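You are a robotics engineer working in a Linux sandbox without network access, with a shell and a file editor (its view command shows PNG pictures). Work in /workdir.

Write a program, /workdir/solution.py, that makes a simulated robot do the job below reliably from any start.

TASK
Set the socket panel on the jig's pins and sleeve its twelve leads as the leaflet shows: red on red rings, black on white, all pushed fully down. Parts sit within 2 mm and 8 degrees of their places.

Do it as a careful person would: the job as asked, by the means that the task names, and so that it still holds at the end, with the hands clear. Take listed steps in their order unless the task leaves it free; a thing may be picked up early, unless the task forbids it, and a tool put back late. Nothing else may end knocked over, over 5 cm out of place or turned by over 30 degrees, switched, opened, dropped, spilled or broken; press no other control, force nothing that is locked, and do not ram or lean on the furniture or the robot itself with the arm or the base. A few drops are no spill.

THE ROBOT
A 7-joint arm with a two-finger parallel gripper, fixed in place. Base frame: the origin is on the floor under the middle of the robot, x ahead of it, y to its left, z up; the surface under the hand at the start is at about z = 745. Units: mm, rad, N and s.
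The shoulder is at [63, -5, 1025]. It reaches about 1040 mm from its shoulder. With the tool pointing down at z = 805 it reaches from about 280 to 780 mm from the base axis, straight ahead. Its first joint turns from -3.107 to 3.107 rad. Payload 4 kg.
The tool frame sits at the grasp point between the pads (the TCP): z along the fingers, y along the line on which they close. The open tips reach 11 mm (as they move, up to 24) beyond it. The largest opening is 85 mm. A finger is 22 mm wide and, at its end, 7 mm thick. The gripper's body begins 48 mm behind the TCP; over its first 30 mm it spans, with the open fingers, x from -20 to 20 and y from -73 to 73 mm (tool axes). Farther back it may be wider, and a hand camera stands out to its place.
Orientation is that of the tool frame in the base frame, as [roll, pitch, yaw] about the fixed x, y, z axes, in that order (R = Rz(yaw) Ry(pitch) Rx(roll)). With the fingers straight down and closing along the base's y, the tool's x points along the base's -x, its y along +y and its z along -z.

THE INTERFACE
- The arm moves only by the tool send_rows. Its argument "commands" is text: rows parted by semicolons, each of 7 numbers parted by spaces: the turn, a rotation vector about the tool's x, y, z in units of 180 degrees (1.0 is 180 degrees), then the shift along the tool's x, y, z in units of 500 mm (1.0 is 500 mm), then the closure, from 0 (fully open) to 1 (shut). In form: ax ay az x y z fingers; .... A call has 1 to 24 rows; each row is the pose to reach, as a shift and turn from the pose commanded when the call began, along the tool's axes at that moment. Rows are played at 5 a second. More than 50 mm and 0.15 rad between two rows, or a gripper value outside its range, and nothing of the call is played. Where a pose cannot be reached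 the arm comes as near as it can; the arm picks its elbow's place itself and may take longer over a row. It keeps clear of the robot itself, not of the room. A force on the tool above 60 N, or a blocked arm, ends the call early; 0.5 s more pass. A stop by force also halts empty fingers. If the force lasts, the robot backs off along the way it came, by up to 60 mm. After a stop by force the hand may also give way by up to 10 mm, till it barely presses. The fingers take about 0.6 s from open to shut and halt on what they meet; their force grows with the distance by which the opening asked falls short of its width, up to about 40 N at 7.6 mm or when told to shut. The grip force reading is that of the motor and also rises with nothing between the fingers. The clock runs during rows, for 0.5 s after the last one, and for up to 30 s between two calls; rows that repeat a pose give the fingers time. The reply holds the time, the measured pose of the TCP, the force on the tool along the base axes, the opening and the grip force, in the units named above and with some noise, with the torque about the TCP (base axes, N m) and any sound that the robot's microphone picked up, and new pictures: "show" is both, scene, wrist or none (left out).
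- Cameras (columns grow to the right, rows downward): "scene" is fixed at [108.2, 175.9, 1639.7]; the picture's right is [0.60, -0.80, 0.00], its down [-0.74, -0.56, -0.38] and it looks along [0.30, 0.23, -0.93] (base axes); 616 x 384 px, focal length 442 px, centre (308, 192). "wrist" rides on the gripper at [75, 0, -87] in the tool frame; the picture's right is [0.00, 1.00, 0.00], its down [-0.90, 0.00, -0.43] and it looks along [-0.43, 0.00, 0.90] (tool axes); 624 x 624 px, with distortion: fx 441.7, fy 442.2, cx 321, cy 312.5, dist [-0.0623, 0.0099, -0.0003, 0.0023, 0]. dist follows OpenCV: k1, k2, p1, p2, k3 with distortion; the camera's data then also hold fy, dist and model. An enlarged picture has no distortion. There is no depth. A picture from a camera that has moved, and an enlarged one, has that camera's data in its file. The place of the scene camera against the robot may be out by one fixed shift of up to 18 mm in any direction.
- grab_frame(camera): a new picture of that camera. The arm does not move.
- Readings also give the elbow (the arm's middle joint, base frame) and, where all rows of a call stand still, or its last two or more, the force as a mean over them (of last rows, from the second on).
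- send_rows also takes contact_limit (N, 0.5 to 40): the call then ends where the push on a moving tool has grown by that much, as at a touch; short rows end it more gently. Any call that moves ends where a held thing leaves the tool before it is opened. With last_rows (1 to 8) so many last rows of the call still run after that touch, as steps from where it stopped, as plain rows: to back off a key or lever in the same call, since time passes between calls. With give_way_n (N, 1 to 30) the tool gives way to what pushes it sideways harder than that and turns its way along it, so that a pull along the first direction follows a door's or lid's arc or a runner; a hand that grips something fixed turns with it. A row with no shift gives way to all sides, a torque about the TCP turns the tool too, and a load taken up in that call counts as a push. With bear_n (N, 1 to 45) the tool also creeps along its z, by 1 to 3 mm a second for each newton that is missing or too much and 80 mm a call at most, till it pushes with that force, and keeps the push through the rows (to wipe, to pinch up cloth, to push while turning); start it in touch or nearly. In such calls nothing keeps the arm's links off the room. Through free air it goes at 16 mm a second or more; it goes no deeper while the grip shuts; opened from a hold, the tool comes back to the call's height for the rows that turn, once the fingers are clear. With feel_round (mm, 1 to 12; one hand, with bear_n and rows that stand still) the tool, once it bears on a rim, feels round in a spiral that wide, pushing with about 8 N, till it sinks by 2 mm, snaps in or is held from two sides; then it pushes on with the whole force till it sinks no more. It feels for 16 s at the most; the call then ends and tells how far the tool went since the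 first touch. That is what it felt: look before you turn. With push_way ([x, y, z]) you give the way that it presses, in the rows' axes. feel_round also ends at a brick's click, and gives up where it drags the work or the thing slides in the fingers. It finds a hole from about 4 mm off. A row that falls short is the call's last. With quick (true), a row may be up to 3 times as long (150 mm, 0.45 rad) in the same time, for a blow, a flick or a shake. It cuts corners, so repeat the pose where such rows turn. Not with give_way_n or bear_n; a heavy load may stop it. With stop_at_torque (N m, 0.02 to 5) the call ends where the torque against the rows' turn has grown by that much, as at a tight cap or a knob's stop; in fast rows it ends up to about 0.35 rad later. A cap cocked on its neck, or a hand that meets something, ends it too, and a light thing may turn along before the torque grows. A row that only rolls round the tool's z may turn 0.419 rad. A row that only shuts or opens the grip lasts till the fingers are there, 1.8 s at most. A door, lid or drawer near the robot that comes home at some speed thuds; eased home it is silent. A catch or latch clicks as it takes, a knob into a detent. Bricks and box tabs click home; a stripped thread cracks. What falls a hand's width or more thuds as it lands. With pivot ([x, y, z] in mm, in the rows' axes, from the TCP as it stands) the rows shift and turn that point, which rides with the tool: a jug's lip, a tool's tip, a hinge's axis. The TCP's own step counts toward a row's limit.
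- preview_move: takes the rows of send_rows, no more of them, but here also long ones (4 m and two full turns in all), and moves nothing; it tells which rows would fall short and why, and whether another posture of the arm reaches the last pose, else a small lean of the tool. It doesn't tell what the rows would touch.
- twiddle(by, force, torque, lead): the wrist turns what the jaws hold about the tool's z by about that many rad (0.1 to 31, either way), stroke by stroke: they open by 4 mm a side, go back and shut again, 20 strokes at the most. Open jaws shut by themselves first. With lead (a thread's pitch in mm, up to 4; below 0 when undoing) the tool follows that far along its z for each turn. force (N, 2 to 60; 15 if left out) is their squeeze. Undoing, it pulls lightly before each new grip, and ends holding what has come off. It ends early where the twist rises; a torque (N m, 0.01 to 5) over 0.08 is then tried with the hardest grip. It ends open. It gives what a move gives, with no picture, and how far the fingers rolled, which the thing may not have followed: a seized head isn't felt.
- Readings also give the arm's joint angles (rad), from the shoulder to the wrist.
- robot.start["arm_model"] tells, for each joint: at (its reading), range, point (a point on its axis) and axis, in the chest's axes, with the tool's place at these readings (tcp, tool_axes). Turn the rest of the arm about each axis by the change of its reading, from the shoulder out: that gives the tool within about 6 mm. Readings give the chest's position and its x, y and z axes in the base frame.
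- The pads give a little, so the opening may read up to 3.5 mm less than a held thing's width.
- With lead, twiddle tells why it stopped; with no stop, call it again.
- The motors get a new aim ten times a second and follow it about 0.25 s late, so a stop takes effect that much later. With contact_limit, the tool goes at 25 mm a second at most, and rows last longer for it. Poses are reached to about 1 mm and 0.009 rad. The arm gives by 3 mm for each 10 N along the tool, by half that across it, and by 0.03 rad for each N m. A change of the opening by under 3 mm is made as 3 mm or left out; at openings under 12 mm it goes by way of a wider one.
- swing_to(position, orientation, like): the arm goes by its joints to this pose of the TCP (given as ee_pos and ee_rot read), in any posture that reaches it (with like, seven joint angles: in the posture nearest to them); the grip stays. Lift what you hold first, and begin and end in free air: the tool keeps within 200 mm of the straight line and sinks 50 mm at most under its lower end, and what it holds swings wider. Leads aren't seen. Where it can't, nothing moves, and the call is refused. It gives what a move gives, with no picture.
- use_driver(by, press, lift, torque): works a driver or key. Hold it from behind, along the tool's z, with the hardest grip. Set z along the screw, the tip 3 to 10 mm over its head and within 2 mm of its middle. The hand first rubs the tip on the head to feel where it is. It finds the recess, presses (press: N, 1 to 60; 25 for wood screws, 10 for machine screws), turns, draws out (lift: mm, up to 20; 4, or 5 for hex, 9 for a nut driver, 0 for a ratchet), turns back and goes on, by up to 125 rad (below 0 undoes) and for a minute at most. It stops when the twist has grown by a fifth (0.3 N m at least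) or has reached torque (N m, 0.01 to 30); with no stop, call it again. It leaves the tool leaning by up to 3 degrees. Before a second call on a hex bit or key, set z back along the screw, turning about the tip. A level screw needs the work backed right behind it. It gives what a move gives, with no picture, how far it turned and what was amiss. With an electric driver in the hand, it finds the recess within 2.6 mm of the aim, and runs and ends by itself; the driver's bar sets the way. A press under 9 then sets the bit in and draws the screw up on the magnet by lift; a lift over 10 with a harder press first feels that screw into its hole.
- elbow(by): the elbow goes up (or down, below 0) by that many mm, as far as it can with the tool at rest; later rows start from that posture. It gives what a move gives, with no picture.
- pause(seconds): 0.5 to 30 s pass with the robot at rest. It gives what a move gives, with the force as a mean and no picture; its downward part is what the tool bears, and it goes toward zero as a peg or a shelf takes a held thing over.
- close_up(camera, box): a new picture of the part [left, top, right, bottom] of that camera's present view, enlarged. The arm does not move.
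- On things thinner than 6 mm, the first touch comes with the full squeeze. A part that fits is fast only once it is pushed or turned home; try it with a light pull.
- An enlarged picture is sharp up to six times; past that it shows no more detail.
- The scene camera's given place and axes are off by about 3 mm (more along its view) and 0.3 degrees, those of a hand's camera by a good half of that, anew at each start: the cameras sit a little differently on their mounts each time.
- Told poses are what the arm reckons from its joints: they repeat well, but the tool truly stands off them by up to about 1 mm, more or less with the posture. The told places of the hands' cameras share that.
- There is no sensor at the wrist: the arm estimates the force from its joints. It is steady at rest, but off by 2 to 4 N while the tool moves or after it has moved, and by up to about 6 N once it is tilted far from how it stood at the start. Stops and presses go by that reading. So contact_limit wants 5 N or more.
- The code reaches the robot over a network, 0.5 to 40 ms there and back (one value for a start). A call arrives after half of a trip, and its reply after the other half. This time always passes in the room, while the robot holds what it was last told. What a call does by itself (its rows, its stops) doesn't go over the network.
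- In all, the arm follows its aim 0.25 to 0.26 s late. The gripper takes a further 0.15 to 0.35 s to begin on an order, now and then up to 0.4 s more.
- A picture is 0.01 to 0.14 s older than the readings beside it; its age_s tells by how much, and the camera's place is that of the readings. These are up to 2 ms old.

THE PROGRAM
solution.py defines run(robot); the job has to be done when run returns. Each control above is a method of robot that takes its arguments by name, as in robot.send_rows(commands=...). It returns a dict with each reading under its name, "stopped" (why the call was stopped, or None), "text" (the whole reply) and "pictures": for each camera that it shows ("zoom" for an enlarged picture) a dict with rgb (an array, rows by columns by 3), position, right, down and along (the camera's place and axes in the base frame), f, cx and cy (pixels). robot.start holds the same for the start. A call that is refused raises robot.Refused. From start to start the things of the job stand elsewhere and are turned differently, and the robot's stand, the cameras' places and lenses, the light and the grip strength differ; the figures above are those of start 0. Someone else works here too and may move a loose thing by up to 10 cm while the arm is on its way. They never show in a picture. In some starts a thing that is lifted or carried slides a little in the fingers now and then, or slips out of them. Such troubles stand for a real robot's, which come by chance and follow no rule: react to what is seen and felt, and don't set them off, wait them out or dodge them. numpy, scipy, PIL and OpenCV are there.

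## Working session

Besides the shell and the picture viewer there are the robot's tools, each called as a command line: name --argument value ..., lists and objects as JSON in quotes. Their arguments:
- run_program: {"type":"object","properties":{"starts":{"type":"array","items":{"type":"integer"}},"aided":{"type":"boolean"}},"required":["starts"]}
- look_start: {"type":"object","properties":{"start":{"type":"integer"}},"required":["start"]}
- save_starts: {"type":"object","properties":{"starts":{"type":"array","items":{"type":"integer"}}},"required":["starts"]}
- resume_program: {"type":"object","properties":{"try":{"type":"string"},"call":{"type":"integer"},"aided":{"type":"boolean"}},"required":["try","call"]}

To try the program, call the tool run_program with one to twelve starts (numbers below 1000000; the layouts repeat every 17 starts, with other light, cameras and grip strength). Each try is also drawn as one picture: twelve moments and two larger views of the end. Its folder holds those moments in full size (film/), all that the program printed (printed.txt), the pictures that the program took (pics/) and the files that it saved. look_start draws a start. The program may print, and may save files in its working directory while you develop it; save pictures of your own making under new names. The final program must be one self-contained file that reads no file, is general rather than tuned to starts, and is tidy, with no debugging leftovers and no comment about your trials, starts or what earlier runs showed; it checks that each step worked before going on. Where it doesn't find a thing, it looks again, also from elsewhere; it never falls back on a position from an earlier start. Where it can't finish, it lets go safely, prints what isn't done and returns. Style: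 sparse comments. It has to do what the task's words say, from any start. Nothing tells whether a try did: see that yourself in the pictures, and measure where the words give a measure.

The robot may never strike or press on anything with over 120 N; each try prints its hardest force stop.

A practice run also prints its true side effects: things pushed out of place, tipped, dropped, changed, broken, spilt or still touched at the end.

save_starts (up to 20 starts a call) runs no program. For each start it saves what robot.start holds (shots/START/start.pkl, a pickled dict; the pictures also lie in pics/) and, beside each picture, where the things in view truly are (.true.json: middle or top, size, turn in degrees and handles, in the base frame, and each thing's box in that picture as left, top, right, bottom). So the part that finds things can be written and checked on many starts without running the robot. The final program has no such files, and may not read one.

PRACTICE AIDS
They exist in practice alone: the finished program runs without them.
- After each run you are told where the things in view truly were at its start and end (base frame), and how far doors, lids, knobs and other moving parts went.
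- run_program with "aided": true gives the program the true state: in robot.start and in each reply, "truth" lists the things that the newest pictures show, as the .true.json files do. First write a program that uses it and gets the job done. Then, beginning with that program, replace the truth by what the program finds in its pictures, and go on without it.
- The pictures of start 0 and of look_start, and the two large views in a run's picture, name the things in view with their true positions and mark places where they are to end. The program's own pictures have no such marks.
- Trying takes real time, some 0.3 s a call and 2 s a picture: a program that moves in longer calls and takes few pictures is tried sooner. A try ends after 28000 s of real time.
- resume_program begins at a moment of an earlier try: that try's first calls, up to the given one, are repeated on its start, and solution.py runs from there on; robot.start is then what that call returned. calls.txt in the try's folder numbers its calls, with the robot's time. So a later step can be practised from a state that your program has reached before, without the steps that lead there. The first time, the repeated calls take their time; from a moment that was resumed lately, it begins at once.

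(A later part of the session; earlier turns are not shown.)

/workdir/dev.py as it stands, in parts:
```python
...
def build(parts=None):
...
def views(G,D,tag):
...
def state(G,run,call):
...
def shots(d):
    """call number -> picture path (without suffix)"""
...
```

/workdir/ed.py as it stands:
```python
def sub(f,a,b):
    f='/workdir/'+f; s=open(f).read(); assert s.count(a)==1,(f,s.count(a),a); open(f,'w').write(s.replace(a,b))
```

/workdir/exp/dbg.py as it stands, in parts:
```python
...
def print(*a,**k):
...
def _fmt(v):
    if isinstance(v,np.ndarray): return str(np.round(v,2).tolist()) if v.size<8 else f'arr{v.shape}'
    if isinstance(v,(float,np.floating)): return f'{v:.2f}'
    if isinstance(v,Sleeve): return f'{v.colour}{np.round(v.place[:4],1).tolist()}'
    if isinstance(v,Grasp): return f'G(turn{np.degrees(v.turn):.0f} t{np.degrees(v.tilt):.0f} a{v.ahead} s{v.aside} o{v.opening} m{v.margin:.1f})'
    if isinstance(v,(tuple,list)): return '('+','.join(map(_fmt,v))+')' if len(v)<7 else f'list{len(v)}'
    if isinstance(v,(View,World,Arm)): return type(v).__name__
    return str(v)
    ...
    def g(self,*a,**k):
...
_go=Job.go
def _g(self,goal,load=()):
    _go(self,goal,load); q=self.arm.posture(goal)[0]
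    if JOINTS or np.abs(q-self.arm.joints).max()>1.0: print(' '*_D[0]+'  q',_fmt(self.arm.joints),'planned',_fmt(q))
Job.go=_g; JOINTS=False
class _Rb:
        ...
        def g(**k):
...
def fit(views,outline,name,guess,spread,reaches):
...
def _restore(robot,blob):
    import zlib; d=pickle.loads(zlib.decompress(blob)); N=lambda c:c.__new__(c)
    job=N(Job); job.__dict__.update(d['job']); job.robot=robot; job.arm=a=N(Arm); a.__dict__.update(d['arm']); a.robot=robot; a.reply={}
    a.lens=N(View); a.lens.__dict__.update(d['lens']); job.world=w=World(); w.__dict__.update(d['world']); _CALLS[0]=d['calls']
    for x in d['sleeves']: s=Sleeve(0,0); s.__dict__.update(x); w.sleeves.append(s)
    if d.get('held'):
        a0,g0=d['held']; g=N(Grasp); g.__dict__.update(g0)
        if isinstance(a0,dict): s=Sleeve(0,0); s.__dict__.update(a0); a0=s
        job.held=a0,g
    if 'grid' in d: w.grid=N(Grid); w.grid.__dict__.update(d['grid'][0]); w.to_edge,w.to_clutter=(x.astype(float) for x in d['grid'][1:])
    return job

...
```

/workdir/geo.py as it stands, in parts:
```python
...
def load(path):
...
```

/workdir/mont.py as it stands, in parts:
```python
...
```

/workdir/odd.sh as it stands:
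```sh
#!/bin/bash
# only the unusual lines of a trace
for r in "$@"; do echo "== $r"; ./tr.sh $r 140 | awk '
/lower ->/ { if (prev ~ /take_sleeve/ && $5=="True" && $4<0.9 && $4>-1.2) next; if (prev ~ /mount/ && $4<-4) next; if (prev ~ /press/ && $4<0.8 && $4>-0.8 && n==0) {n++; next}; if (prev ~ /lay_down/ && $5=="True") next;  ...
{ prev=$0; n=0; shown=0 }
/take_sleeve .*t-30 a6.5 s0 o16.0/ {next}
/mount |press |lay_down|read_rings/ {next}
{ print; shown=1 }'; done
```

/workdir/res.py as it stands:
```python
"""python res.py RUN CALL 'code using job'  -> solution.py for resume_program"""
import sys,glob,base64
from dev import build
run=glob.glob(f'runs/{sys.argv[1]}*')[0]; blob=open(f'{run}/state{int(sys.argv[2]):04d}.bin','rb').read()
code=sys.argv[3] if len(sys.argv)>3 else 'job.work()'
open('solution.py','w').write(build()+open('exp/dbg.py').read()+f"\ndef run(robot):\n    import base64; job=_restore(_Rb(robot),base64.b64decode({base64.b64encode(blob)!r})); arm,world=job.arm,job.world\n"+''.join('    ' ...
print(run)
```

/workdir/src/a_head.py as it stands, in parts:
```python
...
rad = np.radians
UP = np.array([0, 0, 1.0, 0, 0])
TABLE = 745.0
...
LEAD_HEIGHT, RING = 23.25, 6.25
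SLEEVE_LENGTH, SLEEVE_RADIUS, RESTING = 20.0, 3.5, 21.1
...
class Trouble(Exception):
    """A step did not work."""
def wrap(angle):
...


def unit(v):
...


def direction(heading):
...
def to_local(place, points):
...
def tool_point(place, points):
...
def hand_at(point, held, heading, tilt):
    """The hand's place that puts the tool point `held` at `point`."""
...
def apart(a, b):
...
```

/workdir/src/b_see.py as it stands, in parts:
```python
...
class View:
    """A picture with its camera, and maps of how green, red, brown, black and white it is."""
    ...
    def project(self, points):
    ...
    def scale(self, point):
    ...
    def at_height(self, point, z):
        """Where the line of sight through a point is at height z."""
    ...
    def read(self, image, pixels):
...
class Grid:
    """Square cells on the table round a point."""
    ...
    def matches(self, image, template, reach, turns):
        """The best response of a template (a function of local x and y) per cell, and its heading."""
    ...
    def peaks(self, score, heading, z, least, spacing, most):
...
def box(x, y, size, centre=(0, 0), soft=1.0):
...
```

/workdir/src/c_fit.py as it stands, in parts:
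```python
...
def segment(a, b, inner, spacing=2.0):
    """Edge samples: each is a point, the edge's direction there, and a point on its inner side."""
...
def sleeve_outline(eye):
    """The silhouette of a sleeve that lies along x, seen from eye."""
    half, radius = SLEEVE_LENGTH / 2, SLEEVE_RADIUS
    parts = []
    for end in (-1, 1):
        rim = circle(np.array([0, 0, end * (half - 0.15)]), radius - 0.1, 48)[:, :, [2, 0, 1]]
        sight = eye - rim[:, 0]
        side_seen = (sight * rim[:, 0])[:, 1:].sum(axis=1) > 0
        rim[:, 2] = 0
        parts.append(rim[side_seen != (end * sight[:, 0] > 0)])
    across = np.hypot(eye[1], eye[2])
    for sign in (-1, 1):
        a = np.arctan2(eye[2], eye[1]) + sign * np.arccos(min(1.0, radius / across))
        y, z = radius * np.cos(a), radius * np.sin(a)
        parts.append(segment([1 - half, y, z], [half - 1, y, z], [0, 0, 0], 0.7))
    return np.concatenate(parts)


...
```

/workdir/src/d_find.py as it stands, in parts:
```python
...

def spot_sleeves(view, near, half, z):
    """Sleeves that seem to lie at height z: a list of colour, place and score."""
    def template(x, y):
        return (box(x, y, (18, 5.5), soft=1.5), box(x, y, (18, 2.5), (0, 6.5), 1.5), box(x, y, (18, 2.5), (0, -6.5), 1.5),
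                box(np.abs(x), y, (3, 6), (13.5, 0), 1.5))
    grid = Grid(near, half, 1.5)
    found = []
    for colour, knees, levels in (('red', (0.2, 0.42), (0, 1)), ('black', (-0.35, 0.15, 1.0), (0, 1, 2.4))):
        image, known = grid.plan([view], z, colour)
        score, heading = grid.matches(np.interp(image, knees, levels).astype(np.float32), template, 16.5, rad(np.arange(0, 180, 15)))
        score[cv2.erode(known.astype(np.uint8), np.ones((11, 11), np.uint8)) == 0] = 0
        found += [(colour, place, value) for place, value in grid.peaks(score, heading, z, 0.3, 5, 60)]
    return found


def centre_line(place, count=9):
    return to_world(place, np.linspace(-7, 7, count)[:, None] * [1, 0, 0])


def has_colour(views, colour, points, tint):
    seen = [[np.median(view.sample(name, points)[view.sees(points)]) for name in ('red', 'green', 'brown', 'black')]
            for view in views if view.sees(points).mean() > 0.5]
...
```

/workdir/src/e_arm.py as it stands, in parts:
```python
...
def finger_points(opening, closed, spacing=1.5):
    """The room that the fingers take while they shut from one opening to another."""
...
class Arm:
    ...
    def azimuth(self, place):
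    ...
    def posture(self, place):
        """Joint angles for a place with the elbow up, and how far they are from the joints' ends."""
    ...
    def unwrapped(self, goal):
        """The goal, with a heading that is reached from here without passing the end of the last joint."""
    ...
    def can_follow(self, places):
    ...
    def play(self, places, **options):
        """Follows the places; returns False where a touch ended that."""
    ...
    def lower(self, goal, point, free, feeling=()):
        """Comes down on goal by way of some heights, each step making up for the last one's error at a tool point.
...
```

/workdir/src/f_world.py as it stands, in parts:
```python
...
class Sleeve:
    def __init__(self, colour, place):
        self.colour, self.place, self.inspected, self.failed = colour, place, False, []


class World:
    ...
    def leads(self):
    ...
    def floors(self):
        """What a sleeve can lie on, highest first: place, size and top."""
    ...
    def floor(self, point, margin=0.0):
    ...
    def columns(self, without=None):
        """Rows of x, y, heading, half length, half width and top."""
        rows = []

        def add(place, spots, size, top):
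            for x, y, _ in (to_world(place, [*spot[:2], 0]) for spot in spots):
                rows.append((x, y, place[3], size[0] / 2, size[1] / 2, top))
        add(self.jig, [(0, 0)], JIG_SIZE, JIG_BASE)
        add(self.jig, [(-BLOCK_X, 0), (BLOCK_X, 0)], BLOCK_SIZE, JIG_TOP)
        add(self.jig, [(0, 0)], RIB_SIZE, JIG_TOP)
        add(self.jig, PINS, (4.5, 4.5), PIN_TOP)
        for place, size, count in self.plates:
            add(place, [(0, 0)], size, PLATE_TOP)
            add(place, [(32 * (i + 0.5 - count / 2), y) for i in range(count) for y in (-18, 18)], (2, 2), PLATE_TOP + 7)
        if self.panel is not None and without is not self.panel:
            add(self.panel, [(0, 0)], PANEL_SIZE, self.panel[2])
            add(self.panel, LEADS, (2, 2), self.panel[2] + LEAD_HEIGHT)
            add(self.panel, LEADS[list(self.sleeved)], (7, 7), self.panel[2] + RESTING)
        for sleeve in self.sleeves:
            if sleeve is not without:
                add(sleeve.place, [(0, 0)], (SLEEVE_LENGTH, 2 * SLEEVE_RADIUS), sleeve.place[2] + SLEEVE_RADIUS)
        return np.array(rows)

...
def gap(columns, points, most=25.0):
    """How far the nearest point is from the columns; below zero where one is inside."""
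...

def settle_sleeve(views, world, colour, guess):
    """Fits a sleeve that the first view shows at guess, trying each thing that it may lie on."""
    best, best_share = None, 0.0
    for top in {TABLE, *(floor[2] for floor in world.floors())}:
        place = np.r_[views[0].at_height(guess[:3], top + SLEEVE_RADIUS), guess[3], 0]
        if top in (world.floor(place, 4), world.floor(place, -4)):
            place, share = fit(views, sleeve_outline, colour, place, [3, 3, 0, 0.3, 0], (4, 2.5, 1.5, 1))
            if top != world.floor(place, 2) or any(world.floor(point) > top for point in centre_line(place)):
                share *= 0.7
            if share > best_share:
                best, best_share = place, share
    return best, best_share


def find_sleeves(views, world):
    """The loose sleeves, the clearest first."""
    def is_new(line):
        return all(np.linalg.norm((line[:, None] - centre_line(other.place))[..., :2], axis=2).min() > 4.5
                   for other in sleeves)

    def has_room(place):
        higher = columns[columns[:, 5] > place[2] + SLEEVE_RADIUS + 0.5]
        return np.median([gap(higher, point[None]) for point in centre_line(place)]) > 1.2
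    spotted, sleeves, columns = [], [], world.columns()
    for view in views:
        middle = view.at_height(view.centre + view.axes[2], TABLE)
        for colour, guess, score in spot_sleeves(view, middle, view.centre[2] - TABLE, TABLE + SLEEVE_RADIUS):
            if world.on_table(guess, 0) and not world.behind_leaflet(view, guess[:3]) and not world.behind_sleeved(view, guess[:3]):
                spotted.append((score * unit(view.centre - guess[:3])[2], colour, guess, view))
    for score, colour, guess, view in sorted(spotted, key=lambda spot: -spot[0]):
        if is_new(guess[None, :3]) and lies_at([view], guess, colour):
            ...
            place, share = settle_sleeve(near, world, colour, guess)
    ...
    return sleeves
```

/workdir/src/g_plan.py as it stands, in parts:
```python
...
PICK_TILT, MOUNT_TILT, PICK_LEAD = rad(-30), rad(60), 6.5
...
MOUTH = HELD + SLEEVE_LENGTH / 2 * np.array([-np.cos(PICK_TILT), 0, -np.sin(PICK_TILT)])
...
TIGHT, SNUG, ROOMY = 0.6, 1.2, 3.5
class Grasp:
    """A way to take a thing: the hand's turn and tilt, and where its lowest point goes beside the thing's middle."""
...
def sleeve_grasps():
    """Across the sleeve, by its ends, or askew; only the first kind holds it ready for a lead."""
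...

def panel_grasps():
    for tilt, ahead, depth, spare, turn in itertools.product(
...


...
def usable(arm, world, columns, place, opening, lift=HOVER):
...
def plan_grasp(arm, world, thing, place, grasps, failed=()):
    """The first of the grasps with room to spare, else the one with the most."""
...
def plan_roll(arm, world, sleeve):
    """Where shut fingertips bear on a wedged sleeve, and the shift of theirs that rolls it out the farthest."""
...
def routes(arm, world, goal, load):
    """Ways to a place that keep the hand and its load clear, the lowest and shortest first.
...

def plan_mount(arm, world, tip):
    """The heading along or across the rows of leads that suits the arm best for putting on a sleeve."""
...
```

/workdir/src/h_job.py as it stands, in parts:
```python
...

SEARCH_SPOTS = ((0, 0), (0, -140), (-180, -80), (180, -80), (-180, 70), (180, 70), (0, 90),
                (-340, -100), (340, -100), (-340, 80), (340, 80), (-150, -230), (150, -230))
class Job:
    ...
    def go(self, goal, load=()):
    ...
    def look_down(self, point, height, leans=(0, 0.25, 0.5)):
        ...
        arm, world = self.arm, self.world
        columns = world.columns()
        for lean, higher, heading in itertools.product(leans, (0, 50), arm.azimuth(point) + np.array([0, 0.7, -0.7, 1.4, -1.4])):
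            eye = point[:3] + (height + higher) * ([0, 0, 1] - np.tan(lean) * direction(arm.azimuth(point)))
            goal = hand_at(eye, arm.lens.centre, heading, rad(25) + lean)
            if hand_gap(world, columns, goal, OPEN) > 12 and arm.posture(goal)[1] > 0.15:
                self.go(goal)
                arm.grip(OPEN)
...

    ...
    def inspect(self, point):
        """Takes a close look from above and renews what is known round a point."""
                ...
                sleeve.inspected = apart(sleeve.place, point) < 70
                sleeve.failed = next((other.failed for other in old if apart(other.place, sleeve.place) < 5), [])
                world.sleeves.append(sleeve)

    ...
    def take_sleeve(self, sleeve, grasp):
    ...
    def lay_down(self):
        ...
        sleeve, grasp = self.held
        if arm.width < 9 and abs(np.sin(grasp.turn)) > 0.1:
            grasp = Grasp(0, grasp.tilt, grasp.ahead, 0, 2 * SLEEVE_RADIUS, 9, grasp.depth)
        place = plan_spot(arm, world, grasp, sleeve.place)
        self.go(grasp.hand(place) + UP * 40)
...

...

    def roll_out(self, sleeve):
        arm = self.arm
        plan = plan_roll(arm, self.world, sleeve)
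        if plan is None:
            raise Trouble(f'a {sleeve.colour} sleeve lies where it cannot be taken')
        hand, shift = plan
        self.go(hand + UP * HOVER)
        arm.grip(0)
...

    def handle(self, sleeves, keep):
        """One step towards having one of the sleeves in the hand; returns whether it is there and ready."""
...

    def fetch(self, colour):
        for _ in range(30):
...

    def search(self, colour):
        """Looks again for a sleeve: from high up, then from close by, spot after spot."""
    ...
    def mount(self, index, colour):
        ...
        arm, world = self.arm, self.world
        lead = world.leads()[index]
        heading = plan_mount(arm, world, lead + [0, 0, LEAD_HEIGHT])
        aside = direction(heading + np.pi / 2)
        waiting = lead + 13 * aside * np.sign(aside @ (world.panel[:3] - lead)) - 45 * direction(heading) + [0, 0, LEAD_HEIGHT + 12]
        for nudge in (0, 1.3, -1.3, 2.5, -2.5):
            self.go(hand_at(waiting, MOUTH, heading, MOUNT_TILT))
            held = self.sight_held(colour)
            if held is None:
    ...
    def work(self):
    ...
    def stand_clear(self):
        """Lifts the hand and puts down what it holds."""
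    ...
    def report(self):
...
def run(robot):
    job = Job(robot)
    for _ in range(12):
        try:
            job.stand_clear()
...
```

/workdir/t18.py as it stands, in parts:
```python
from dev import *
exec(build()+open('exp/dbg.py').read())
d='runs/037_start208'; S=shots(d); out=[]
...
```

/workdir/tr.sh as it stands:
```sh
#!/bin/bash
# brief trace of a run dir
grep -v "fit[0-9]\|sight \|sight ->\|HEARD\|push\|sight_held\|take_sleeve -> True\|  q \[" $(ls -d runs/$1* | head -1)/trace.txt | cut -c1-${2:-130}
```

View /workdir/v/a.png

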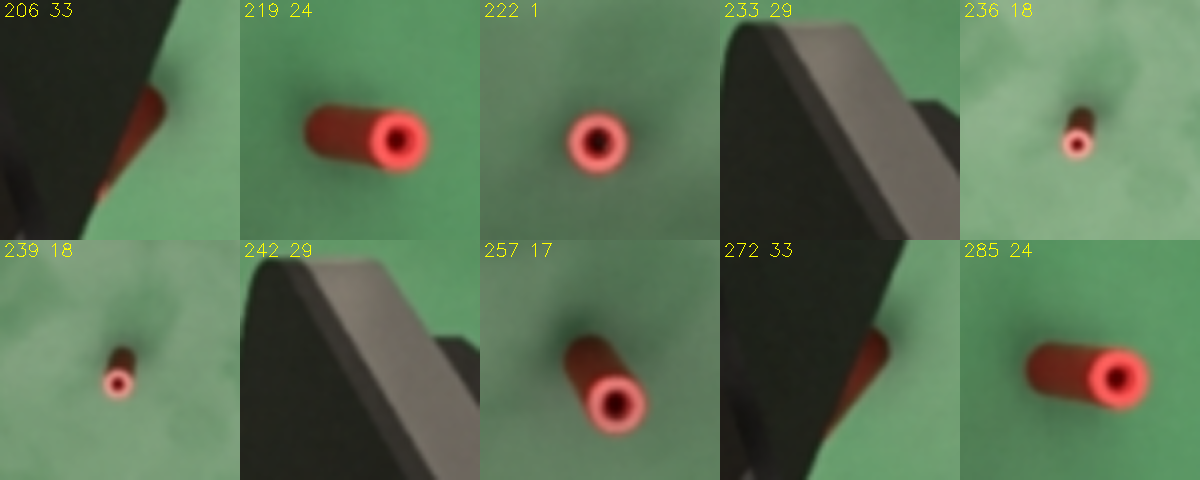

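```bash
cd /workdir
python - <<'EOF'
from ed import sub
f='src/c_fit.py'
sub(f,"""parts.append(segment([1 - half, y, z], [half - 1, y, z], [0, 0, 0], 0.7))""","""parts.append(segment([1 - half, y, z], [half - 1, y, z], [0, 0, 0], 0.7 * np.linalg.norm(eye) / across))""")
sub(f,"across = np.hypot(eye[1], eye[2])","across = max(np.hypot(eye[1], eye[2]), radius)")
sub(f,"np.arccos(min(1.0, radius / across))","np.arccos(radius / across)")
f='src/d_find.py'
a=open(f).read(); i=a.index('def spot_sleeves'); j=a.index('def centre_line')
sub(f,a[i:j],'''def spot_sleeves(view, near, half, z):
    """Sleeves that seem to lie or stand with their middles at height z: a list of colour, place and score."""
    def lying(x, y):
        return (box(x, y, (18, 5.5), soft=1.5), box(x, y, (18, 2.5), (0, 6.5), 1.5), box(x, y, (18, 2.5), (0, -6.5), 1.5),
                box(np.abs(x), y, (3, 6), (13.5, 0), 1.5))

    def upright(x, y):
        return box(x, y, (5, 5), soft=1.5), *(box(x, y, (4, 4), spot, 1.5) for spot in ((8, 0), (-8, 0), (0, 8), (0, -8)))
    grid = Grid(near, half, 1.5)
    found = []
    for colour, knees, levels in (('red', (0.2, 0.42), (0, 1)), ('black', (-0.35, 0.15, 1.0), (0, 1, 2.4))):
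        plans = [grid.plan([view], z + rise, colour) for rise in (0, -7, 7)]
        images = [np.interp(image, knees, levels).astype(np.float32) for image, _ in plans]
        known = cv2.erode(plans[0][1].astype(np.uint8), np.ones((11, 11), np.uint8))
        for image, template, turns, weight in ((images[0], lying, range(0, 180, 15), 1), (np.min(images, axis=0), upright, [0], 0.7)):
            score, heading = grid.matches(image, template, 16.5, rad(turns))
            found += [(colour, place, value * weight) for place, value in grid.peaks(score * known, heading, z, 0.3, 5, 60)]
    return found


''')
f='src/f_world.py'
sub(f,"""        self.colour, self.place, self.inspected, self.failed = colour, place, False, []
""","""        self.colour, self.place, self.upright = colour, place, place[4] > 1
        self.inspected, self.failed, self.tries = False, [], 0
""")
sub(f,"""            if sleeve is not without:
                add(sleeve.place, [(0, 0)], (SLEEVE_LENGTH, 2 * SLEEVE_RADIUS), sleeve.place[2] + SLEEVE_RADIUS)
""","""            length, height = (2 * SLEEVE_RADIUS, SLEEVE_LENGTH)[::1 if sleeve.upright else -1]
            if sleeve is not without:
                add(sleeve.place, [(0, 0)], (length, 2 * SLEEVE_RADIUS), sleeve.place[2] + height / 2)
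""")
a=open(f).read(); i=a.index('def settle_sleeve'); j=a.index('def find_sleeves')
sub(f,a[i:j],'''def settle_sleeve(views, world, colour, guess):
    """Fits a sleeve that the first view shows at guess, trying each thing that it may lie or stand on."""
    best, best_share = None, 0.0
    poses = (SLEEVE_RADIUS, 0, 1.0), (SLEEVE_LENGTH / 2, np.pi / 2, 0.7)
    for (height, tilt, trust), top in itertools.product(poses, {TABLE, *(floor[2] for floor in world.floors())}):
        place = np.r_[views[0].at_height(guess[:3], top + height), guess[3], tilt]
        if trust > best_share and top in (world.floor(place, 4), world.floor(place, -4)):
            place, share = fit(views, sleeve_outline, colour, place, [3, 3, 0, 0.3, 0], (4, 2.5, 1.5, 1))
            if top != world.floor(place, 2) or any(world.floor(point) > top for point in centre_line(place)):
                share *= 0.7
            if share * trust > best_share:
                best, best_share = place, share * trust
    return best, best_share


''')
f='src/g_plan.py'
sub(f,"""def panel_grasps():""","""def upright_grasps():
    for ahead, turn, spare in itertools.product((0, 6, -6), range(0, 360, 15), (9, 5.5)):
        yield Grasp(rad(turn), 0, ahead, 0, 2 * SLEEVE_RADIUS, spare, SLEEVE_LENGTH / 2 - 0.5)


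def panel_grasps():""")
a=open(f).read(); i=a.index('def plan_mount')
sub(f,a[i:],'''def free_depth(columns, hand):
    """How far the hand can bring a sleeve down a lead before the fingers come near another."""
    return next((depth for depth in (8, 7, 6, 5, 4) if gap(columns, tool_point(hand - UP * depth, finger_points(12, 7))) > 0.9), 0)


def plan_mount(arm, world, lead):
    """A place from which the held sleeve and the lead are both seen, headed so that the sleeve can go on deep."""
    columns, tip = world.columns(), lead + [0, 0, LEAD_HEIGHT]
    options = []
    for heading in world.panel[3] + rad(np.arange(0, 360, 7.5)):
        aside = direction(heading + np.pi / 2)
        shift = 13 * aside * np.sign(aside @ (world.panel[:3] - lead)) - 45 * direction(heading) + [0, 0, 12]
        hand, waiting = (hand_at(point, MOUTH, heading, MOUNT_TILT) for point in (tip, tip + shift))
        room = min(arm.posture(hand)[1], arm.posture(waiting)[1], 0.5)
        depth = free_depth(columns, hand) if room > 0.1 else 0
        if depth:
            options.append((room + 0.04 * depth - 0.01 * abs(arm.unwrapped(hand)[3] - arm.aim[3]), hand - UP * depth, waiting))
    for _, hand, waiting in sorted(options, key=lambda option: -option[0]):
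        if usable(arm, world, columns, hand, 12, 20) and usable(arm, world, columns, waiting, 12, 20):
            return waiting
    raise Trouble('the arm cannot reach a lead')
''')
f='src/h_job.py'
sub(f,"""        lead = world.leads()[index]
        heading = plan_mount(arm, world, lead + [0, 0, LEAD_HEIGHT])
        aside = direction(heading + np.pi / 2)
        waiting = lead + 13 * aside * np.sign(aside @ (world.panel[:3] - lead)) - 45 * direction(heading) + [0, 0, LEAD_HEIGHT + 12]
        for nudge in (0, 1.3, -1.3, 2.5, -2.5):
            self.go(hand_at(waiting, MOUTH, heading, MOUNT_TILT))
""","""        waiting = plan_mount(arm, world, world.leads()[index])
        heading = waiting[3]
        for nudge in (0, 1.3, -1.3, 2.5, -2.5):
            self.go(waiting)
""")
sub(f,"""            columns = world.columns()
            depths = [depth for depth in (8, 7, 6, 5, 4) if gap(columns, tool_point(goal - UP * depth, finger_points(12, 7))) > 0.9]
            if not depths:
                break
            height, touched = arm.lower(goal, mouth, (12, 7, 3), (-depths[0],))
""","""            depth = free_depth(world.columns(), goal)
            if not depth:
                break
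            height, touched = arm.lower(goal, mouth, (12, 7, 3), (-depth,))
""")
a=open(f).read(); i=a.index('    def handle('); j=a.index('    def fetch(')
sub(f,a[i:j],'''    def choose(self, sleeves, keep):
        """The sleeve that is best to take next, and the grasp for it if there is one."""
        plans = []
        for sleeve in sorted(sleeves, key=lambda sleeve: sleeve.tries):
            grasps = upright_grasps() if sleeve.upright else sleeve_grasps()
            grasp = plan_grasp(self.arm, self.world, sleeve, sleeve.place, grasps, sleeve.failed)
            worth = -1 if grasp is None else min(grasp.margin, ROOMY) + 3 * (keep and grasp.ready)
            plans.append((worth - sleeve.tries, sleeve, grasp))
            if plans[-1][0] >= ROOMY + 3 * keep:
                break
        return max(plans, key=lambda plan: plan[0])[1:]

    def handle(self, sleeves, keep):
        """One step towards having one of the sleeves in the hand; returns whether it is there and ready."""
        arm, world = self.arm, self.world
        sleeve, grasp = self.choose(sleeves, keep)
        sleeve.tries += 1
        if (grasp is None or grasp.margin < ROOMY) and not sleeve.inspected:
            self.inspect(sleeve.place)
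            same = [other for other in world.sleeves if other.colour == sleeve.colour and apart(other.place, sleeve.place) < 8]
            if not same:
                return False
            sleeve, grasp = self.choose(same, keep)
        roll = (grasp is None or grasp.margin < SNUG) and not sleeve.upright and plan_roll(arm, world, sleeve)
        if roll:
            self.roll_out(sleeve, *roll)
        elif grasp is None:
            sleeve.inspected = False
        elif self.take_sleeve(sleeve, grasp):
            if keep and grasp.ready and arm.width < 9:
                return True
            self.lay_down()
        return False

''')
sub(f,"""    def roll_out(self, sleeve):
        arm = self.arm
        plan = plan_roll(arm, self.world, sleeve)
        if plan is None:
            raise Trouble(f'a {sleeve.colour} sleeve lies where it cannot be taken')
        hand, shift = plan
""","""    def roll_out(self, sleeve, hand, shift):
        arm = self.arm
""")
sub(f,"""                sleeve.failed = next((other.failed for other in old if apart(other.place, sleeve.place) < 5), [])
""","""                for other in old:
                    if apart(other.place, sleeve.place) < 5:
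                        sleeve.failed, sleeve.tries = other.failed, other.tries
""")
sub(f,"""        if arm.width < 9 and abs(np.sin(grasp.turn)) > 0.1:
            grasp = Grasp(0, grasp.tilt, grasp.ahead, 0, 2 * SLEEVE_RADIUS, 9, grasp.depth)
""","""        if sleeve.upright:
            grasp = Grasp(0, rad(45), 0, 0, 2 * SLEEVE_RADIUS, 9, SLEEVE_RADIUS - 0.5)
        elif arm.width < 9 and abs(np.sin(grasp.turn)) > 0.1:
            grasp = Grasp(0, grasp.tilt, grasp.ahead, 0, 2 * SLEEVE_RADIUS, 9, grasp.depth)
""")
sub(f,"""SEARCH_SPOTS = ((0, 0), (0, -140),""","""SEARCH_SPOTS = ((-45, 0), (45, 0), (0, -140),""")
f='exp/dbg.py'
sub(f,"if JOINTS or np.abs(q-self.arm.joints).max()>1.0:","if JOINTS or q is None or np.abs(q-self.arm.joints).max()>1.0:")
sub(f,"s=Sleeve(0,0); s.__dict__.update(x)","s=Sleeve(0,x['place']); s.__dict__.update(x)")
sub(f,"s=Sleeve(0,0); s.__dict__.update(a0)","s=Sleeve(0,a0['place']); s.__dict__.update(a0)")
sub(f,"return f'{v.colour}{np.round(v.place[:4],1).tolist()}'","return f'{v.colour}{\"^\"*int(v.upright)}{np.round(v.place[:4],1).tolist()}'")
EOF
python t7.py 2>&1 | sed "s/('off', [^)]*)[^)]*)[^)]*)//g" | cut -c1-260
```

```text
0 12 / 12 max 1.6 min score [0.88 0.79] 0.6s 7.1s []
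1 12 / 12 max 3.7 min score [0.89 0.6 ] 0.4s 8.0s [, , ]
2 12 / 12 max 2.2 min score [0.68 0.62] 0.4s 7.6s [('false', 'black', [246.0, -229.0, -22.0], ((0.28), 0.82))]
3 12 / 12 max 3.5 min score [0.87 0.86] 0.4s 7.9s [, , , , , ]
4 12 / 12 max 2.2 min score [0.37 0.74] 0.4s 6.2s []
5 12 / 12 max 2.9 min score [0.64 0.6 ] 0.4s 7.5s [, , ('false', 'black', [204.0, -72.0, -10.0], ((0.43), 0.52))]
6 12 / 12 max 2.1 min score [0.75 0.59] 0.4s 7.5s []
7 12 / 12 max 2.2 min score [0.73 0.64] 0.4s 6.7s []
8 12 / 12 max 1.8 min score [0.89 0.73] 0.3s 6.7s []
10 12 / 12 max 2.4 min score [0.89 0.63] 0.4s 8.9s []
11 12 / 12 max 1.1 min score [0.85 0.56] 0.4s 8.5s []
12 12 / 12 max 2.1 min score [0.86 0.75] 0.4s 6.3s []
13 12 / 12 max 4.4 min score [0.67 0.51] 0.4s 6.0s [, , , ]
14 12 / 12 max 1.8 min score [0.88 0.73] 0.4s 8.1s [('false', 'black', [249.0, -225.0, -22.0], ((0.43), 0.67))]
15 12 / 12 max 2.4 min score [0.87 0.51] 0.4s 7.7s []
16 12 / 12 max 1.3 min score [0.64 0.77] 0.4s 7.7s [('false', 'black', [-162.0, -222.0, -22.0], ((0.42), 0.58))]
```

```bash
cd /workdir && cat > t18.py <<'EOF'
from dev import *
exec(build()+open('exp/dbg.py').read()); P=builtins.print
d='runs/037_start208'; S=shots(d)
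sts=sorted(int(f[-8:-4]) for f in glob.glob(d+'/state*.bin')); job=state(globals(),'037_start208',[s for s in sts if s>200][0]); w=job.world
for c,f in S.items():
    if c>200 and c<262 and 'wrist' in f:
        v=View(load(f),job.arm.level); p=np.array([462,199,755.]); u=v.project(p)
        if v.scale(p)>0 and 30<u.min() and u.max()<594 and c not in(206,233,242):
            sp=[(col,g[:2].round(),round(s,2)) for col,g,s in spot_sleeves(v,p,60,748.5) if apart(g,p)<15]
            res=[]
            for h,t in((3.5,0),(10,np.pi/2)):
                res.append(max(fit([v],sleeve_outline,'red',np.r_[v.at_height(p,745+h),a,t],[3,3,0,.3,0],(4,2.5,1.5,1))[1] for a in np.arange(6)*np.pi/6))
            P(c,f'{np.degrees(np.arccos(unit(v.centre-p)[2])):.0f}',sp,np.round(res,2),[_fmt(s) for s in find_sleeves([v],w) if apart(s.place,p)<20])
EOF
python t18.py
```

```text
219 24 [('red', array([466., 199.]), 0.68), ('red', array([462., 198.]), 0.57), ('red', array([471., 198.]), 0.48), ('red', array([472., 202.]), 0.41), ('red', array([466., 199.]), 0.55)] [0.6 1. ] ['red^[462.7, 197.7, 755.0, 0.3]']
222 1 [('red', array([459., 198.]), 0.33), ('red', array([460., 202.]), 0.33), ('red', array([464., 196.]), 0.32), ('red', array([454., 196.]), 0.32), ('red', array([465., 200.]), 0.3), ('red', array([454., 202.]), 0.3), ('red', array([459., 199.]), 0.59)] [0.26 1.  ] []
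236 18 [] [0.49 0.77] []
239 18 [] [0.51 0.76] []
257 17 [('red', array([458., 194.]), 0.46), ('red', array([459., 199.]), 0.44), ('red', array([456., 190.]), 0.4), ('red', array([452., 193.]), 0.32), ('red', array([464., 198.]), 0.32), ('red', array([460., 188.]), 0.31), ('red', array([458., 194.]), 0.46)] [0.5  0.95] ['red^[459.6, 198.0, 755.0, 1.3]']
```

```bash
cd /workdir && python - <<'EOF'
from ed import sub
f='src/d_find.py'
sub(f,"""        for image, template, turns, weight in ((images[0], lying, range(0, 180, 15), 1), (np.min(images, axis=0), upright, [0], 0.7)):
            score, heading = grid.matches(image, template, 16.5, rad(turns))
            found += [(colour, place, value * weight) for place, value in grid.peaks(score * known, heading, z, 0.3, 5, 60)]
""","""        for image, template, turns, tilt in ((images[0], lying, range(0, 180, 15), 0), (0.7 * np.min(images, axis=0), upright, [0], 90)):
            score, heading = grid.matches(image, template, 16.5, rad(turns))
            found += [(colour, np.r_[place[:4], rad(tilt)], value) for place, value in grid.peaks(score * known, heading, z, 0.3, 5, 60)]
""")
EOF
python t18.py | sed 's/\[(.*)\]//'
cat > t19.py <<'EOF'
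# plan_mount over jig places
from dev import *
exec(build()+open('exp/dbg.py').read()); P=builtins.print
for run,c in(('037_start215',76),('035_start2',None),('037_start210',230)):
    d=glob.glob(f'runs/{run}*')[0]
    if c is None:
        import re; c=int(re.search(r'#(\d+)\] mount',open(d+'/trace.txt').read())[1])
    job=state(globals(),run,c); w=job.world; arm=job.arm; t=time.time(); out=[]
    for i in range(12):
        try:
            h=plan_mount(arm,w,w.leads()[i]); g=hand_at(w.leads()[i]+[0,0,LEAD_HEIGHT],MOUTH,h[3],MOUNT_TILT)
            out.append(f'{np.degrees(wrap(h[3]-w.panel[3])):.0f}/{np.degrees(wrap(h[3]-arm.azimuth(g))):.0f} d{free_depth(w.columns(),g)} r{arm.posture(g)[1]:.2f}')
        except Trouble: out.append('X')
    P(run,w.panel[:2],f'{(time.time()-t)/12:.1f}s',' | '.join(out))
EOF
python t19.py
```

```text
219 24  [0.6 1. ] ['red^[462.7, 197.7, 755.0, 0.3]']
222 1  [0.26 1.  ] ['red^[459.9, 198.6, 755.0, -0.0]']
236 18 [] [0.49 0.77] []
239 18 [] [0.51 0.76] []
257 17  [0.5  0.95] ['red^[459.6, 198.0, 755.0, 1.3]']
037_start215 [567.83 446.25] 0.2s 38/-56 d8 r0.58 | 142/54 d7 r0.59 | 142/56 d7 r0.62 | 142/59 d7 r0.65 | 142/61 d7 r0.69 | 158/78 d8 r0.60 | 30/-64 d8 r0.60 | 135/46 d6 r0.55 | 135/49 d6 r0.59 | 135/51 d6 r0.63 | 135/53 d6 r0.67 | 150/70 d8 r0.72
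035_start2 [354.92 447.15] 0.2s -180/74 d8 r0.47 | -180/76 d8 r0.48 | -180/79 d8 r0.48 | -180/82 d8 r0.49 | -180/85 d8 r0.50 | -180/88 d8 r0.51 | -180/74 d8 r0.54 | -180/77 d8 r0.55 | -180/80 d8 r0.55 | -180/82 d8 r0.56 | -180/85 d8 r0.56 | -180/88 d8 r0.57
037_start210 [531.56 483.06] 0.2s 142/48 d7 r0.50 | 142/50 d7 r0.53 | 142/52 d7 r0.56 | 142/55 d7 r0.59 | 142/57 d7 r0.63 | 158/74 d8 r0.69 | 22/-75 d8 r0.53 | 135/42 d6 r0.49 | 45/-48 d6 r0.58 | 135/47 d6 r0.56 | 135/49 d6 r0.60 | 158/74 d8 r0.64
```

```bash
cd /workdir && python - <<'EOF'
from ed import sub
f='exp/dbg.py'
sub(f,"""def _g(self,goal,load=()):
    _go(self,goal,load);""","""DROP=dict(p=0,lo=0.4,n=0,rng=np.random.default_rng(0),panel=0)
def _g(self,goal,load=()):
    sleeve=self.held and isinstance(self.held[0],Sleeve)
    if (sleeve and goal[4]>0.9 and DROP['n']>0 and DROP['rng'].random()<DROP['p']) or (len(load) and DROP['panel']>0):
        DROP['n' if sleeve else 'panel']-=1
        path=next(p for p in routes(self.arm,self.world,goal,load) if self.arm.can_follow(p)); k=min(len(path),int(len(path)*DROP['rng'].uniform(DROP['lo'],1.1))); arm=self.arm
        arm.play(path[:k]); print('RES drop at',to_local(self.world.jig,arm.position).round(),k,len(path)); arm.opening=self.held[1].opening+4; arm.play([arm.aim]*3); self.held=None
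        raise Trouble('test drop')
    _go(self,goal,load);""")
f='src/h_job.py'
sub(f,"for _ in range(12):\n        try:","for _ in range(16):\n        try:")
EOF
cat > exp/loop.txt <<'EOF'
for _ in range(N):
    try:
        job.stand_clear(); job.work(); break
    except Trouble as t:
        print(f'Trouble: {t}')
        if 'test drop' not in str(t): bad+=1
        if bad>=BAD: break
job.report()
EOF
python res.py 037_start210 217 "DROP.update(p=0.6,n=9); N=20; bad=0; BAD=3
$(cat exp/loop.txt)"
```

```text
runs/037_start210
```

resume_program --try "037_start210" --call 217

```text
start 210: the program ran to its end; ended at 2456 s after 1292 calls; force stops 0; side effects: none; picture: runs/038_start210/film.png
truly, at the start (base frame, mm): twelve-up socket panel middle [384.0, 446.0, 763.0], turned -42.0 degrees; long black sleeve middle [256.0, 503.0, 749.0], turned -6.0 degrees; long black sleeve middle [474.0, 460.0, 749.0], turned -170.0 degrees; long black sleeve middle [547.0, 273.0, 749.0], turned 174.0 degrees; long black sleeve middle [360.0, 375.0, 749.0], turned 25.0 degrees; long black sleeve middle [483.0, 508.0, 761.0], turned -59.0 degrees; long black sleeve middle [367.0, 563.0, 759.0], turned 70.0 degrees; long black sleeve middle [523.0, 476.0, 761.0], turned 90.0 degrees; long black sleeve middle [570.0, 425.0, 760.0], turned 171.0 degrees; long red sleeve middle [518.0, 315.0, 749.0], turned -141.0 degrees; long red sleeve middle [545.0, 348.0, 749.0], turned 62.0 degrees; long red sleeve middle [695.0, 390.0, 749.0], turned -97.0 degrees; long red sleeve middle [572.0, 480.0, 761.0], turned -110.0 degrees
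truly, at the end (base frame, mm): 
RES drop at [  67. -105.   59.] 10 24
Trouble: test drop
RES drop at [ 87. -61.  59.] 24 25
Trouble: test drop
Trouble: the arm was stopped: stopped in row 9: the held thing left the tool; the commande
RES drop at [-123.  -24.   58.] 36 36
Trouble: test drop
RES drop at [ 51. -44.  56.] 32 32
Trouble: test drop
RES drop at [ 48. -49.  58.] 18 20
Trouble: test drop
RES drop at [ 51. -44.  57.] 13 13
Trouble: test drop
RES drop at [ 40. -61.  59.] 18 30
Trouble: test drop
RES drop at [-14. -71.  60.] 13 32
Trouble: test drop
RES drop at [ 42. -54.  59.] 11 13
Trouble: test drop
```

```bash
cd /workdir; ./odd.sh 038_start210 | grep -v "stand_clear\|survey$\|check_leads$\|test drop" | cut -c1-125
```

```text
== 038_start210
  check_leads -> [] []
RES drop at [  67. -105.   59.] 10 24
  check_leads -> [1] []
RES drop at [ 87. -61.  59.] 24 25
  check_leads -> [1] []
   STOP send_rows stopped in row 9: the held thing left the tool; the commanded pose is now the measured one
Trouble: the arm was stopped: stopped in row 9: the held thing left the tool; the commanded pose is now the measured one
  check_leads -> [1] []
RES drop at [-123.  -24.   58.] 36 36
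  check_leads -> [1, 4] []
[722s #424] inspect [397.56, 583.03, 758.5, 2.6, 0.0]
[770s #452] take_sleeve red[574.7, 388.1, 760.5, 0.6] G(turn180 t0 a7 s0 o16.0 m4.5)
RES drop at [ 51. -44.  56.] 32 32
  check_leads -> [1, 4, 6] []
RES drop at [ 48. -49.  58.] 18 20
  check_leads -> [1, 4, 6] []
[901s #533] inspect [528.97, 388.03, 748.5, 1.35, 0.0]
[913s #536] take_sleeve red[529.2, 388.3, 748.5, 1.3] G(turn0 t0 a7 s0 o16.0 m3.8)
RES drop at [ 51. -44.  57.] 13 13
  check_leads -> [1, 4, 6] []
RES drop at [ 40. -61.  59.] 18 30
  check_leads -> [1, 4, 6] []
RES drop at [-14. -71.  60.] 13 32
  check_leads -> [1, 4, 6] []
[1092s #645] take_sleeve red[510.0, 364.9, 748.5, 1.9] G(turn180 t0 a12 s0 o16.0 m4.5)
RES drop at [ 42. -54.  59.] 11 13
  check_leads -> [1, 4, 6] []
[1178s #695] take_sleeve red[498.6, 398.2, 748.5, 1.2] G(turn0 t0 a12 s0 o16.0 m4.5)
[1496s #910] take_sleeve black[254.9, 502.7, 748.5, 1.5] G(turn0 t-30 a6.5 s0 o16.0 m4.5)
 lower -> h 8.02 True off -0.11 -0.13 w 16.1
 [1510s #919] inspect [254.92, 502.72, 748.5, 1.47, 0.0]
  take_sleeve -> False w 84.7
[1514s #923] take_sleeve black[255.3, 503.1, 748.5, 1.5] G(turn180 t-30 a6.5 s0 o16.0 m4.5)
 lower -> h 7.58 True off 0.37 -0.79 w 15.7
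 [1535s #933] inspect [255.27, 503.08, 748.5, 1.46, 0.0]
  take_sleeve -> False w 85.0
[1545s #938] take_sleeve black[255.1, 503.3, 748.5, 1.5] G(turn0 t-30 a6.5 s0 o16.0 m4.5)
 lower -> h 7.32 True off 0.01 -0.74 w 16.4
 [1560s #947] inspect [255.14, 503.33, 748.5, 1.46, 0.0]
  take_sleeve -> False w 84.7
[1565s #951] take_sleeve black[471.7, 641.8, 748.5, 2.0] G(turn0 t30 a-2 s0 o16.0 m4.5)
 lower -> h 7.63 True off -0.51 0.13 w 16.1
 [1581s #960] inspect [471.66, 641.79, 748.5, 1.98, 0.0]
  take_sleeve -> False w 85.0
[1588s #964] take_sleeve black[255.4, 503.3, 748.5, 1.5] G(turn180 t-30 a6.5 s0 o16.0 m4.5)
 lower -> h 7.36 True off 0.35 0.04 w 16.4
 [1608s #974] inspect [255.37, 503.27, 748.5, 1.46, 0.0]
  take_sleeve -> False w 84.7
[1618s #979] take_sleeve black[471.5, 641.8, 748.5, 2.0] G(turn270 t25 a-2 s0 o29.0 m4.5)
 lower -> h 7.67 True off 0.12 0.34 w 29.0
 [1634s #988] inspect [471.48, 641.81, 748.5, 2.01, 0.0]
  take_sleeve -> False w 85.0
[1640s #992] inspect [473.93, 460.37, 748.5, 1.77, 0.0]
[1644s #995] take_sleeve black[473.8, 460.4, 748.5, 1.7] G(turn180 t0 a16 s0 o16.0 m2.9)
[1714s #1039] take_sleeve black[471.2, 641.7, 748.5, 2.0] G(turn90 t-25 a2 s0 o29.0 m4.5)
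[1791s #1086] take_sleeve black[255.0, 503.3, 748.5, 1.5] G(turn0 t0 a0 s0 o16.0 m4.5)
 lower -> h 7.95 True off -0.15 0.13 w 16.1
 [1808s #1096] inspect [255.03, 503.34, 748.5, 1.46, 0.0]
  take_sleeve -> False w 85.0
[1812s #1100] take_sleeve black[255.6, 503.1, 748.5, 1.5] G(turn180 t0 a0 s0 o16.0 m4.5)
 lower -> h 7.45 True off -0.03 -0.10 w 15.7
 [1831s #1110] inspect [255.55, 503.09, 748.5, 1.46, 0.0]
  take_sleeve -> False w 85.0
[1840s #1115] take_sleeve black[255.4, 503.1, 748.5, 1.5] G(turn0 t0 a7 s0 o16.0 m4.5)
 lower -> h 8.85 True off 0.38 -0.66 w 15.7
 [1853s #1124] inspect [255.42, 503.08, 748.5, 1.46, 0.0]
  take_sleeve -> False w 85.0
[1857s #1128] take_sleeve black[255.5, 503.0, 748.5, 1.5] G(turn180 t0 a7 s0 o16.0 m4.5)
 lower -> h 8.45 True off -0.22 -0.78 w 16.1
 [1876s #1138] inspect [255.46, 503.05, 748.5, 1.46, 0.0]
  take_sleeve -> False w 85.0
[1886s #1143] take_sleeve black[255.7, 503.1, 748.5, 1.5] G(turn0 t0 a-7 s0 o16.0 m4.5)
 lower -> h 7.85 True off 0.12 -0.13 w 16.1
 [1899s #1152] inspect [255.67, 503.1, 748.5, 1.46, 0.0]
  take_sleeve -> False w 85.0
[1903s #1156] take_sleeve black[255.5, 503.2, 748.5, 1.5] G(turn180 t0 a-7 s0 o16.0 m4.5)
 lower -> h 7.95 True off 0.25 -0.16 w 15.7
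 [1922s #1166] inspect [255.5, 503.19, 748.5, 1.46, 0.0]
  take_sleeve -> False w 85.0
[1931s #1171] take_sleeve black[255.2, 503.1, 748.5, 1.5] G(turn0 t0 a12 s0 o16.0 m4.5)
 lower -> h 7.55 True off -0.66 0.02 w 16.4
 [1945s #1180] inspect [255.18, 503.06, 748.5, 1.46, 0.0]
  take_sleeve -> False w 85.0
[1949s #1184] take_sleeve black[255.0, 503.1, 748.5, 1.5] G(turn180 t0 a12 s0 o16.0 m4.5)
 lower -> h 8.06 True off 0.48 -0.17 w 16.1
 [1968s #1194] inspect [255.03, 503.13, 748.5, 1.46, 0.0]
  take_sleeve -> False w 85.0
[1977s #1199] take_sleeve black[255.2, 503.1, 748.5, 1.5] G(turn0 t0 a-12 s0 o16.0 m4.5)
 lower -> h 7.75 True off -0.00 0.10 w 15.7
 [1991s #1208] inspect [255.15, 503.06, 748.5, 1.46, 0.0]
  take_sleeve -> False w 84.7
[1995s #1212] take_sleeve black[255.4, 503.3, 748.5, 1.5] G(turn180 t0 a-12 s0 o16.0 m4.5)
 lower -> h 7.96 True off 0.18 -0.66 w 16.4
 [2014s #1222] inspect [255.37, 503.26, 748.5, 1.46, 0.0]
  take_sleeve -> False w 85.0
[2024s #1227] take_sleeve black[255.1, 503.2, 748.5, 1.5] G(turn0 t30 a-2 s0 o16.0 m4.5)
 lower -> h 3.06 True off 0.76 -0.82 w 16.1
 [2038s #1237] inspect [255.12, 503.21, 748.5, 1.46, 0.0]
  take_sleeve -> False w 85.0
[2042s #1241] take_sleeve black[255.3, 503.2, 748.5, 1.5] G(turn180 t30 a-2 s0 o16.0 m4.5)
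 lower -> h 8.61 True off -1.02 0.18 w 16.1
 [2062s #1251] inspect [255.28, 503.16, 748.5, 1.46, 0.0]
  take_sleeve -> False w 85.0
[2072s #1256] take_sleeve black[255.0, 503.2, 748.5, 1.5] G(turn0 t-30 a2 s0 o16.0 m4.5)
 lower -> h 7.76 True off 0.29 -0.28 w 16.1
 [2086s #1265] inspect [254.96, 503.21, 748.5, 1.46, 0.0]
  take_sleeve -> False w 85.0
[2090s #1269] take_sleeve black[255.3, 503.1, 748.5, 1.5] G(turn180 t-30 a2 s0 o16.0 m4.5)
 lower -> h 7.11 True off -0.25 0.02 w 16.1
 [2111s #1279] inspect [255.3, 503.15, 748.5, 1.46, 0.0]
  take_sleeve -> False w 85.0
[2121s #1284] take_sleeve black[255.2, 503.0, 748.5, 1.5] G(turn90 t0 a0 s0 o29.0 m4.5)
 lower -> h 8.34 True off 0.20 -0.45 w 28.7
 [2137s #1293] inspect [255.23, 502.99, 748.5, 1.46, 0.0]
  take_sleeve -> False w 84.7
[2144s #1297] take_sleeve black[255.2, 503.2, 748.5, 1.5] G(turn270 t0 a0 s0 o29.0 m4.5)
 lower -> h 7.94 True off 0.47 0.23 w 29.0
 [2160s #1306] inspect [255.15, 503.17, 748.5, 1.46, 0.0]
  take_sleeve -> False w 84.7
[2166s #1310] take_sleeve black[255.2, 503.1, 748.5, 1.5] G(turn90 t0 a4 s0 o29.0 m4.5)
 lower -> h 8.24 True off -0.05 0.29 w 28.7
 [2182s #1319] inspect [255.16, 503.07, 748.5, 1.46, 0.0]
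  take_sleeve -> False w 85.0
[2189s #1323] take_sleeve black[255.3, 503.2, 748.5, 1.5] G(turn270 t0 a4 s0 o29.0 m4.5)
 lower -> h 7.54 True off 0.34 0.31 w 28.7
 [2204s #1332] inspect [255.28, 503.15, 748.5, 1.46, 0.0]
  take_sleeve -> False w 85.0
[2210s #1336] take_sleeve black[255.5, 503.1, 748.5, 1.5] G(turn90 t0 a-4 s0 o29.0 m4.5)
 lower -> h 8.24 True off -0.00 -0.13 w 29.7
 [2227s #1345] inspect [255.5, 503.13, 748.5, 1.46, 0.0]
  take_sleeve -> False w 84.7
[2234s #1349] take_sleeve black[255.3, 503.3, 748.5, 1.5] G(turn270 t0 a-4 s0 o29.0 m4.5)
  check_leads -> [0, 1, 2, 3, 4, 5, 6, 7, 8, 9, 10, 11] [0, 1, 2, 3, 4, 5, 6, 7, 8, 9, 10, 11]
```

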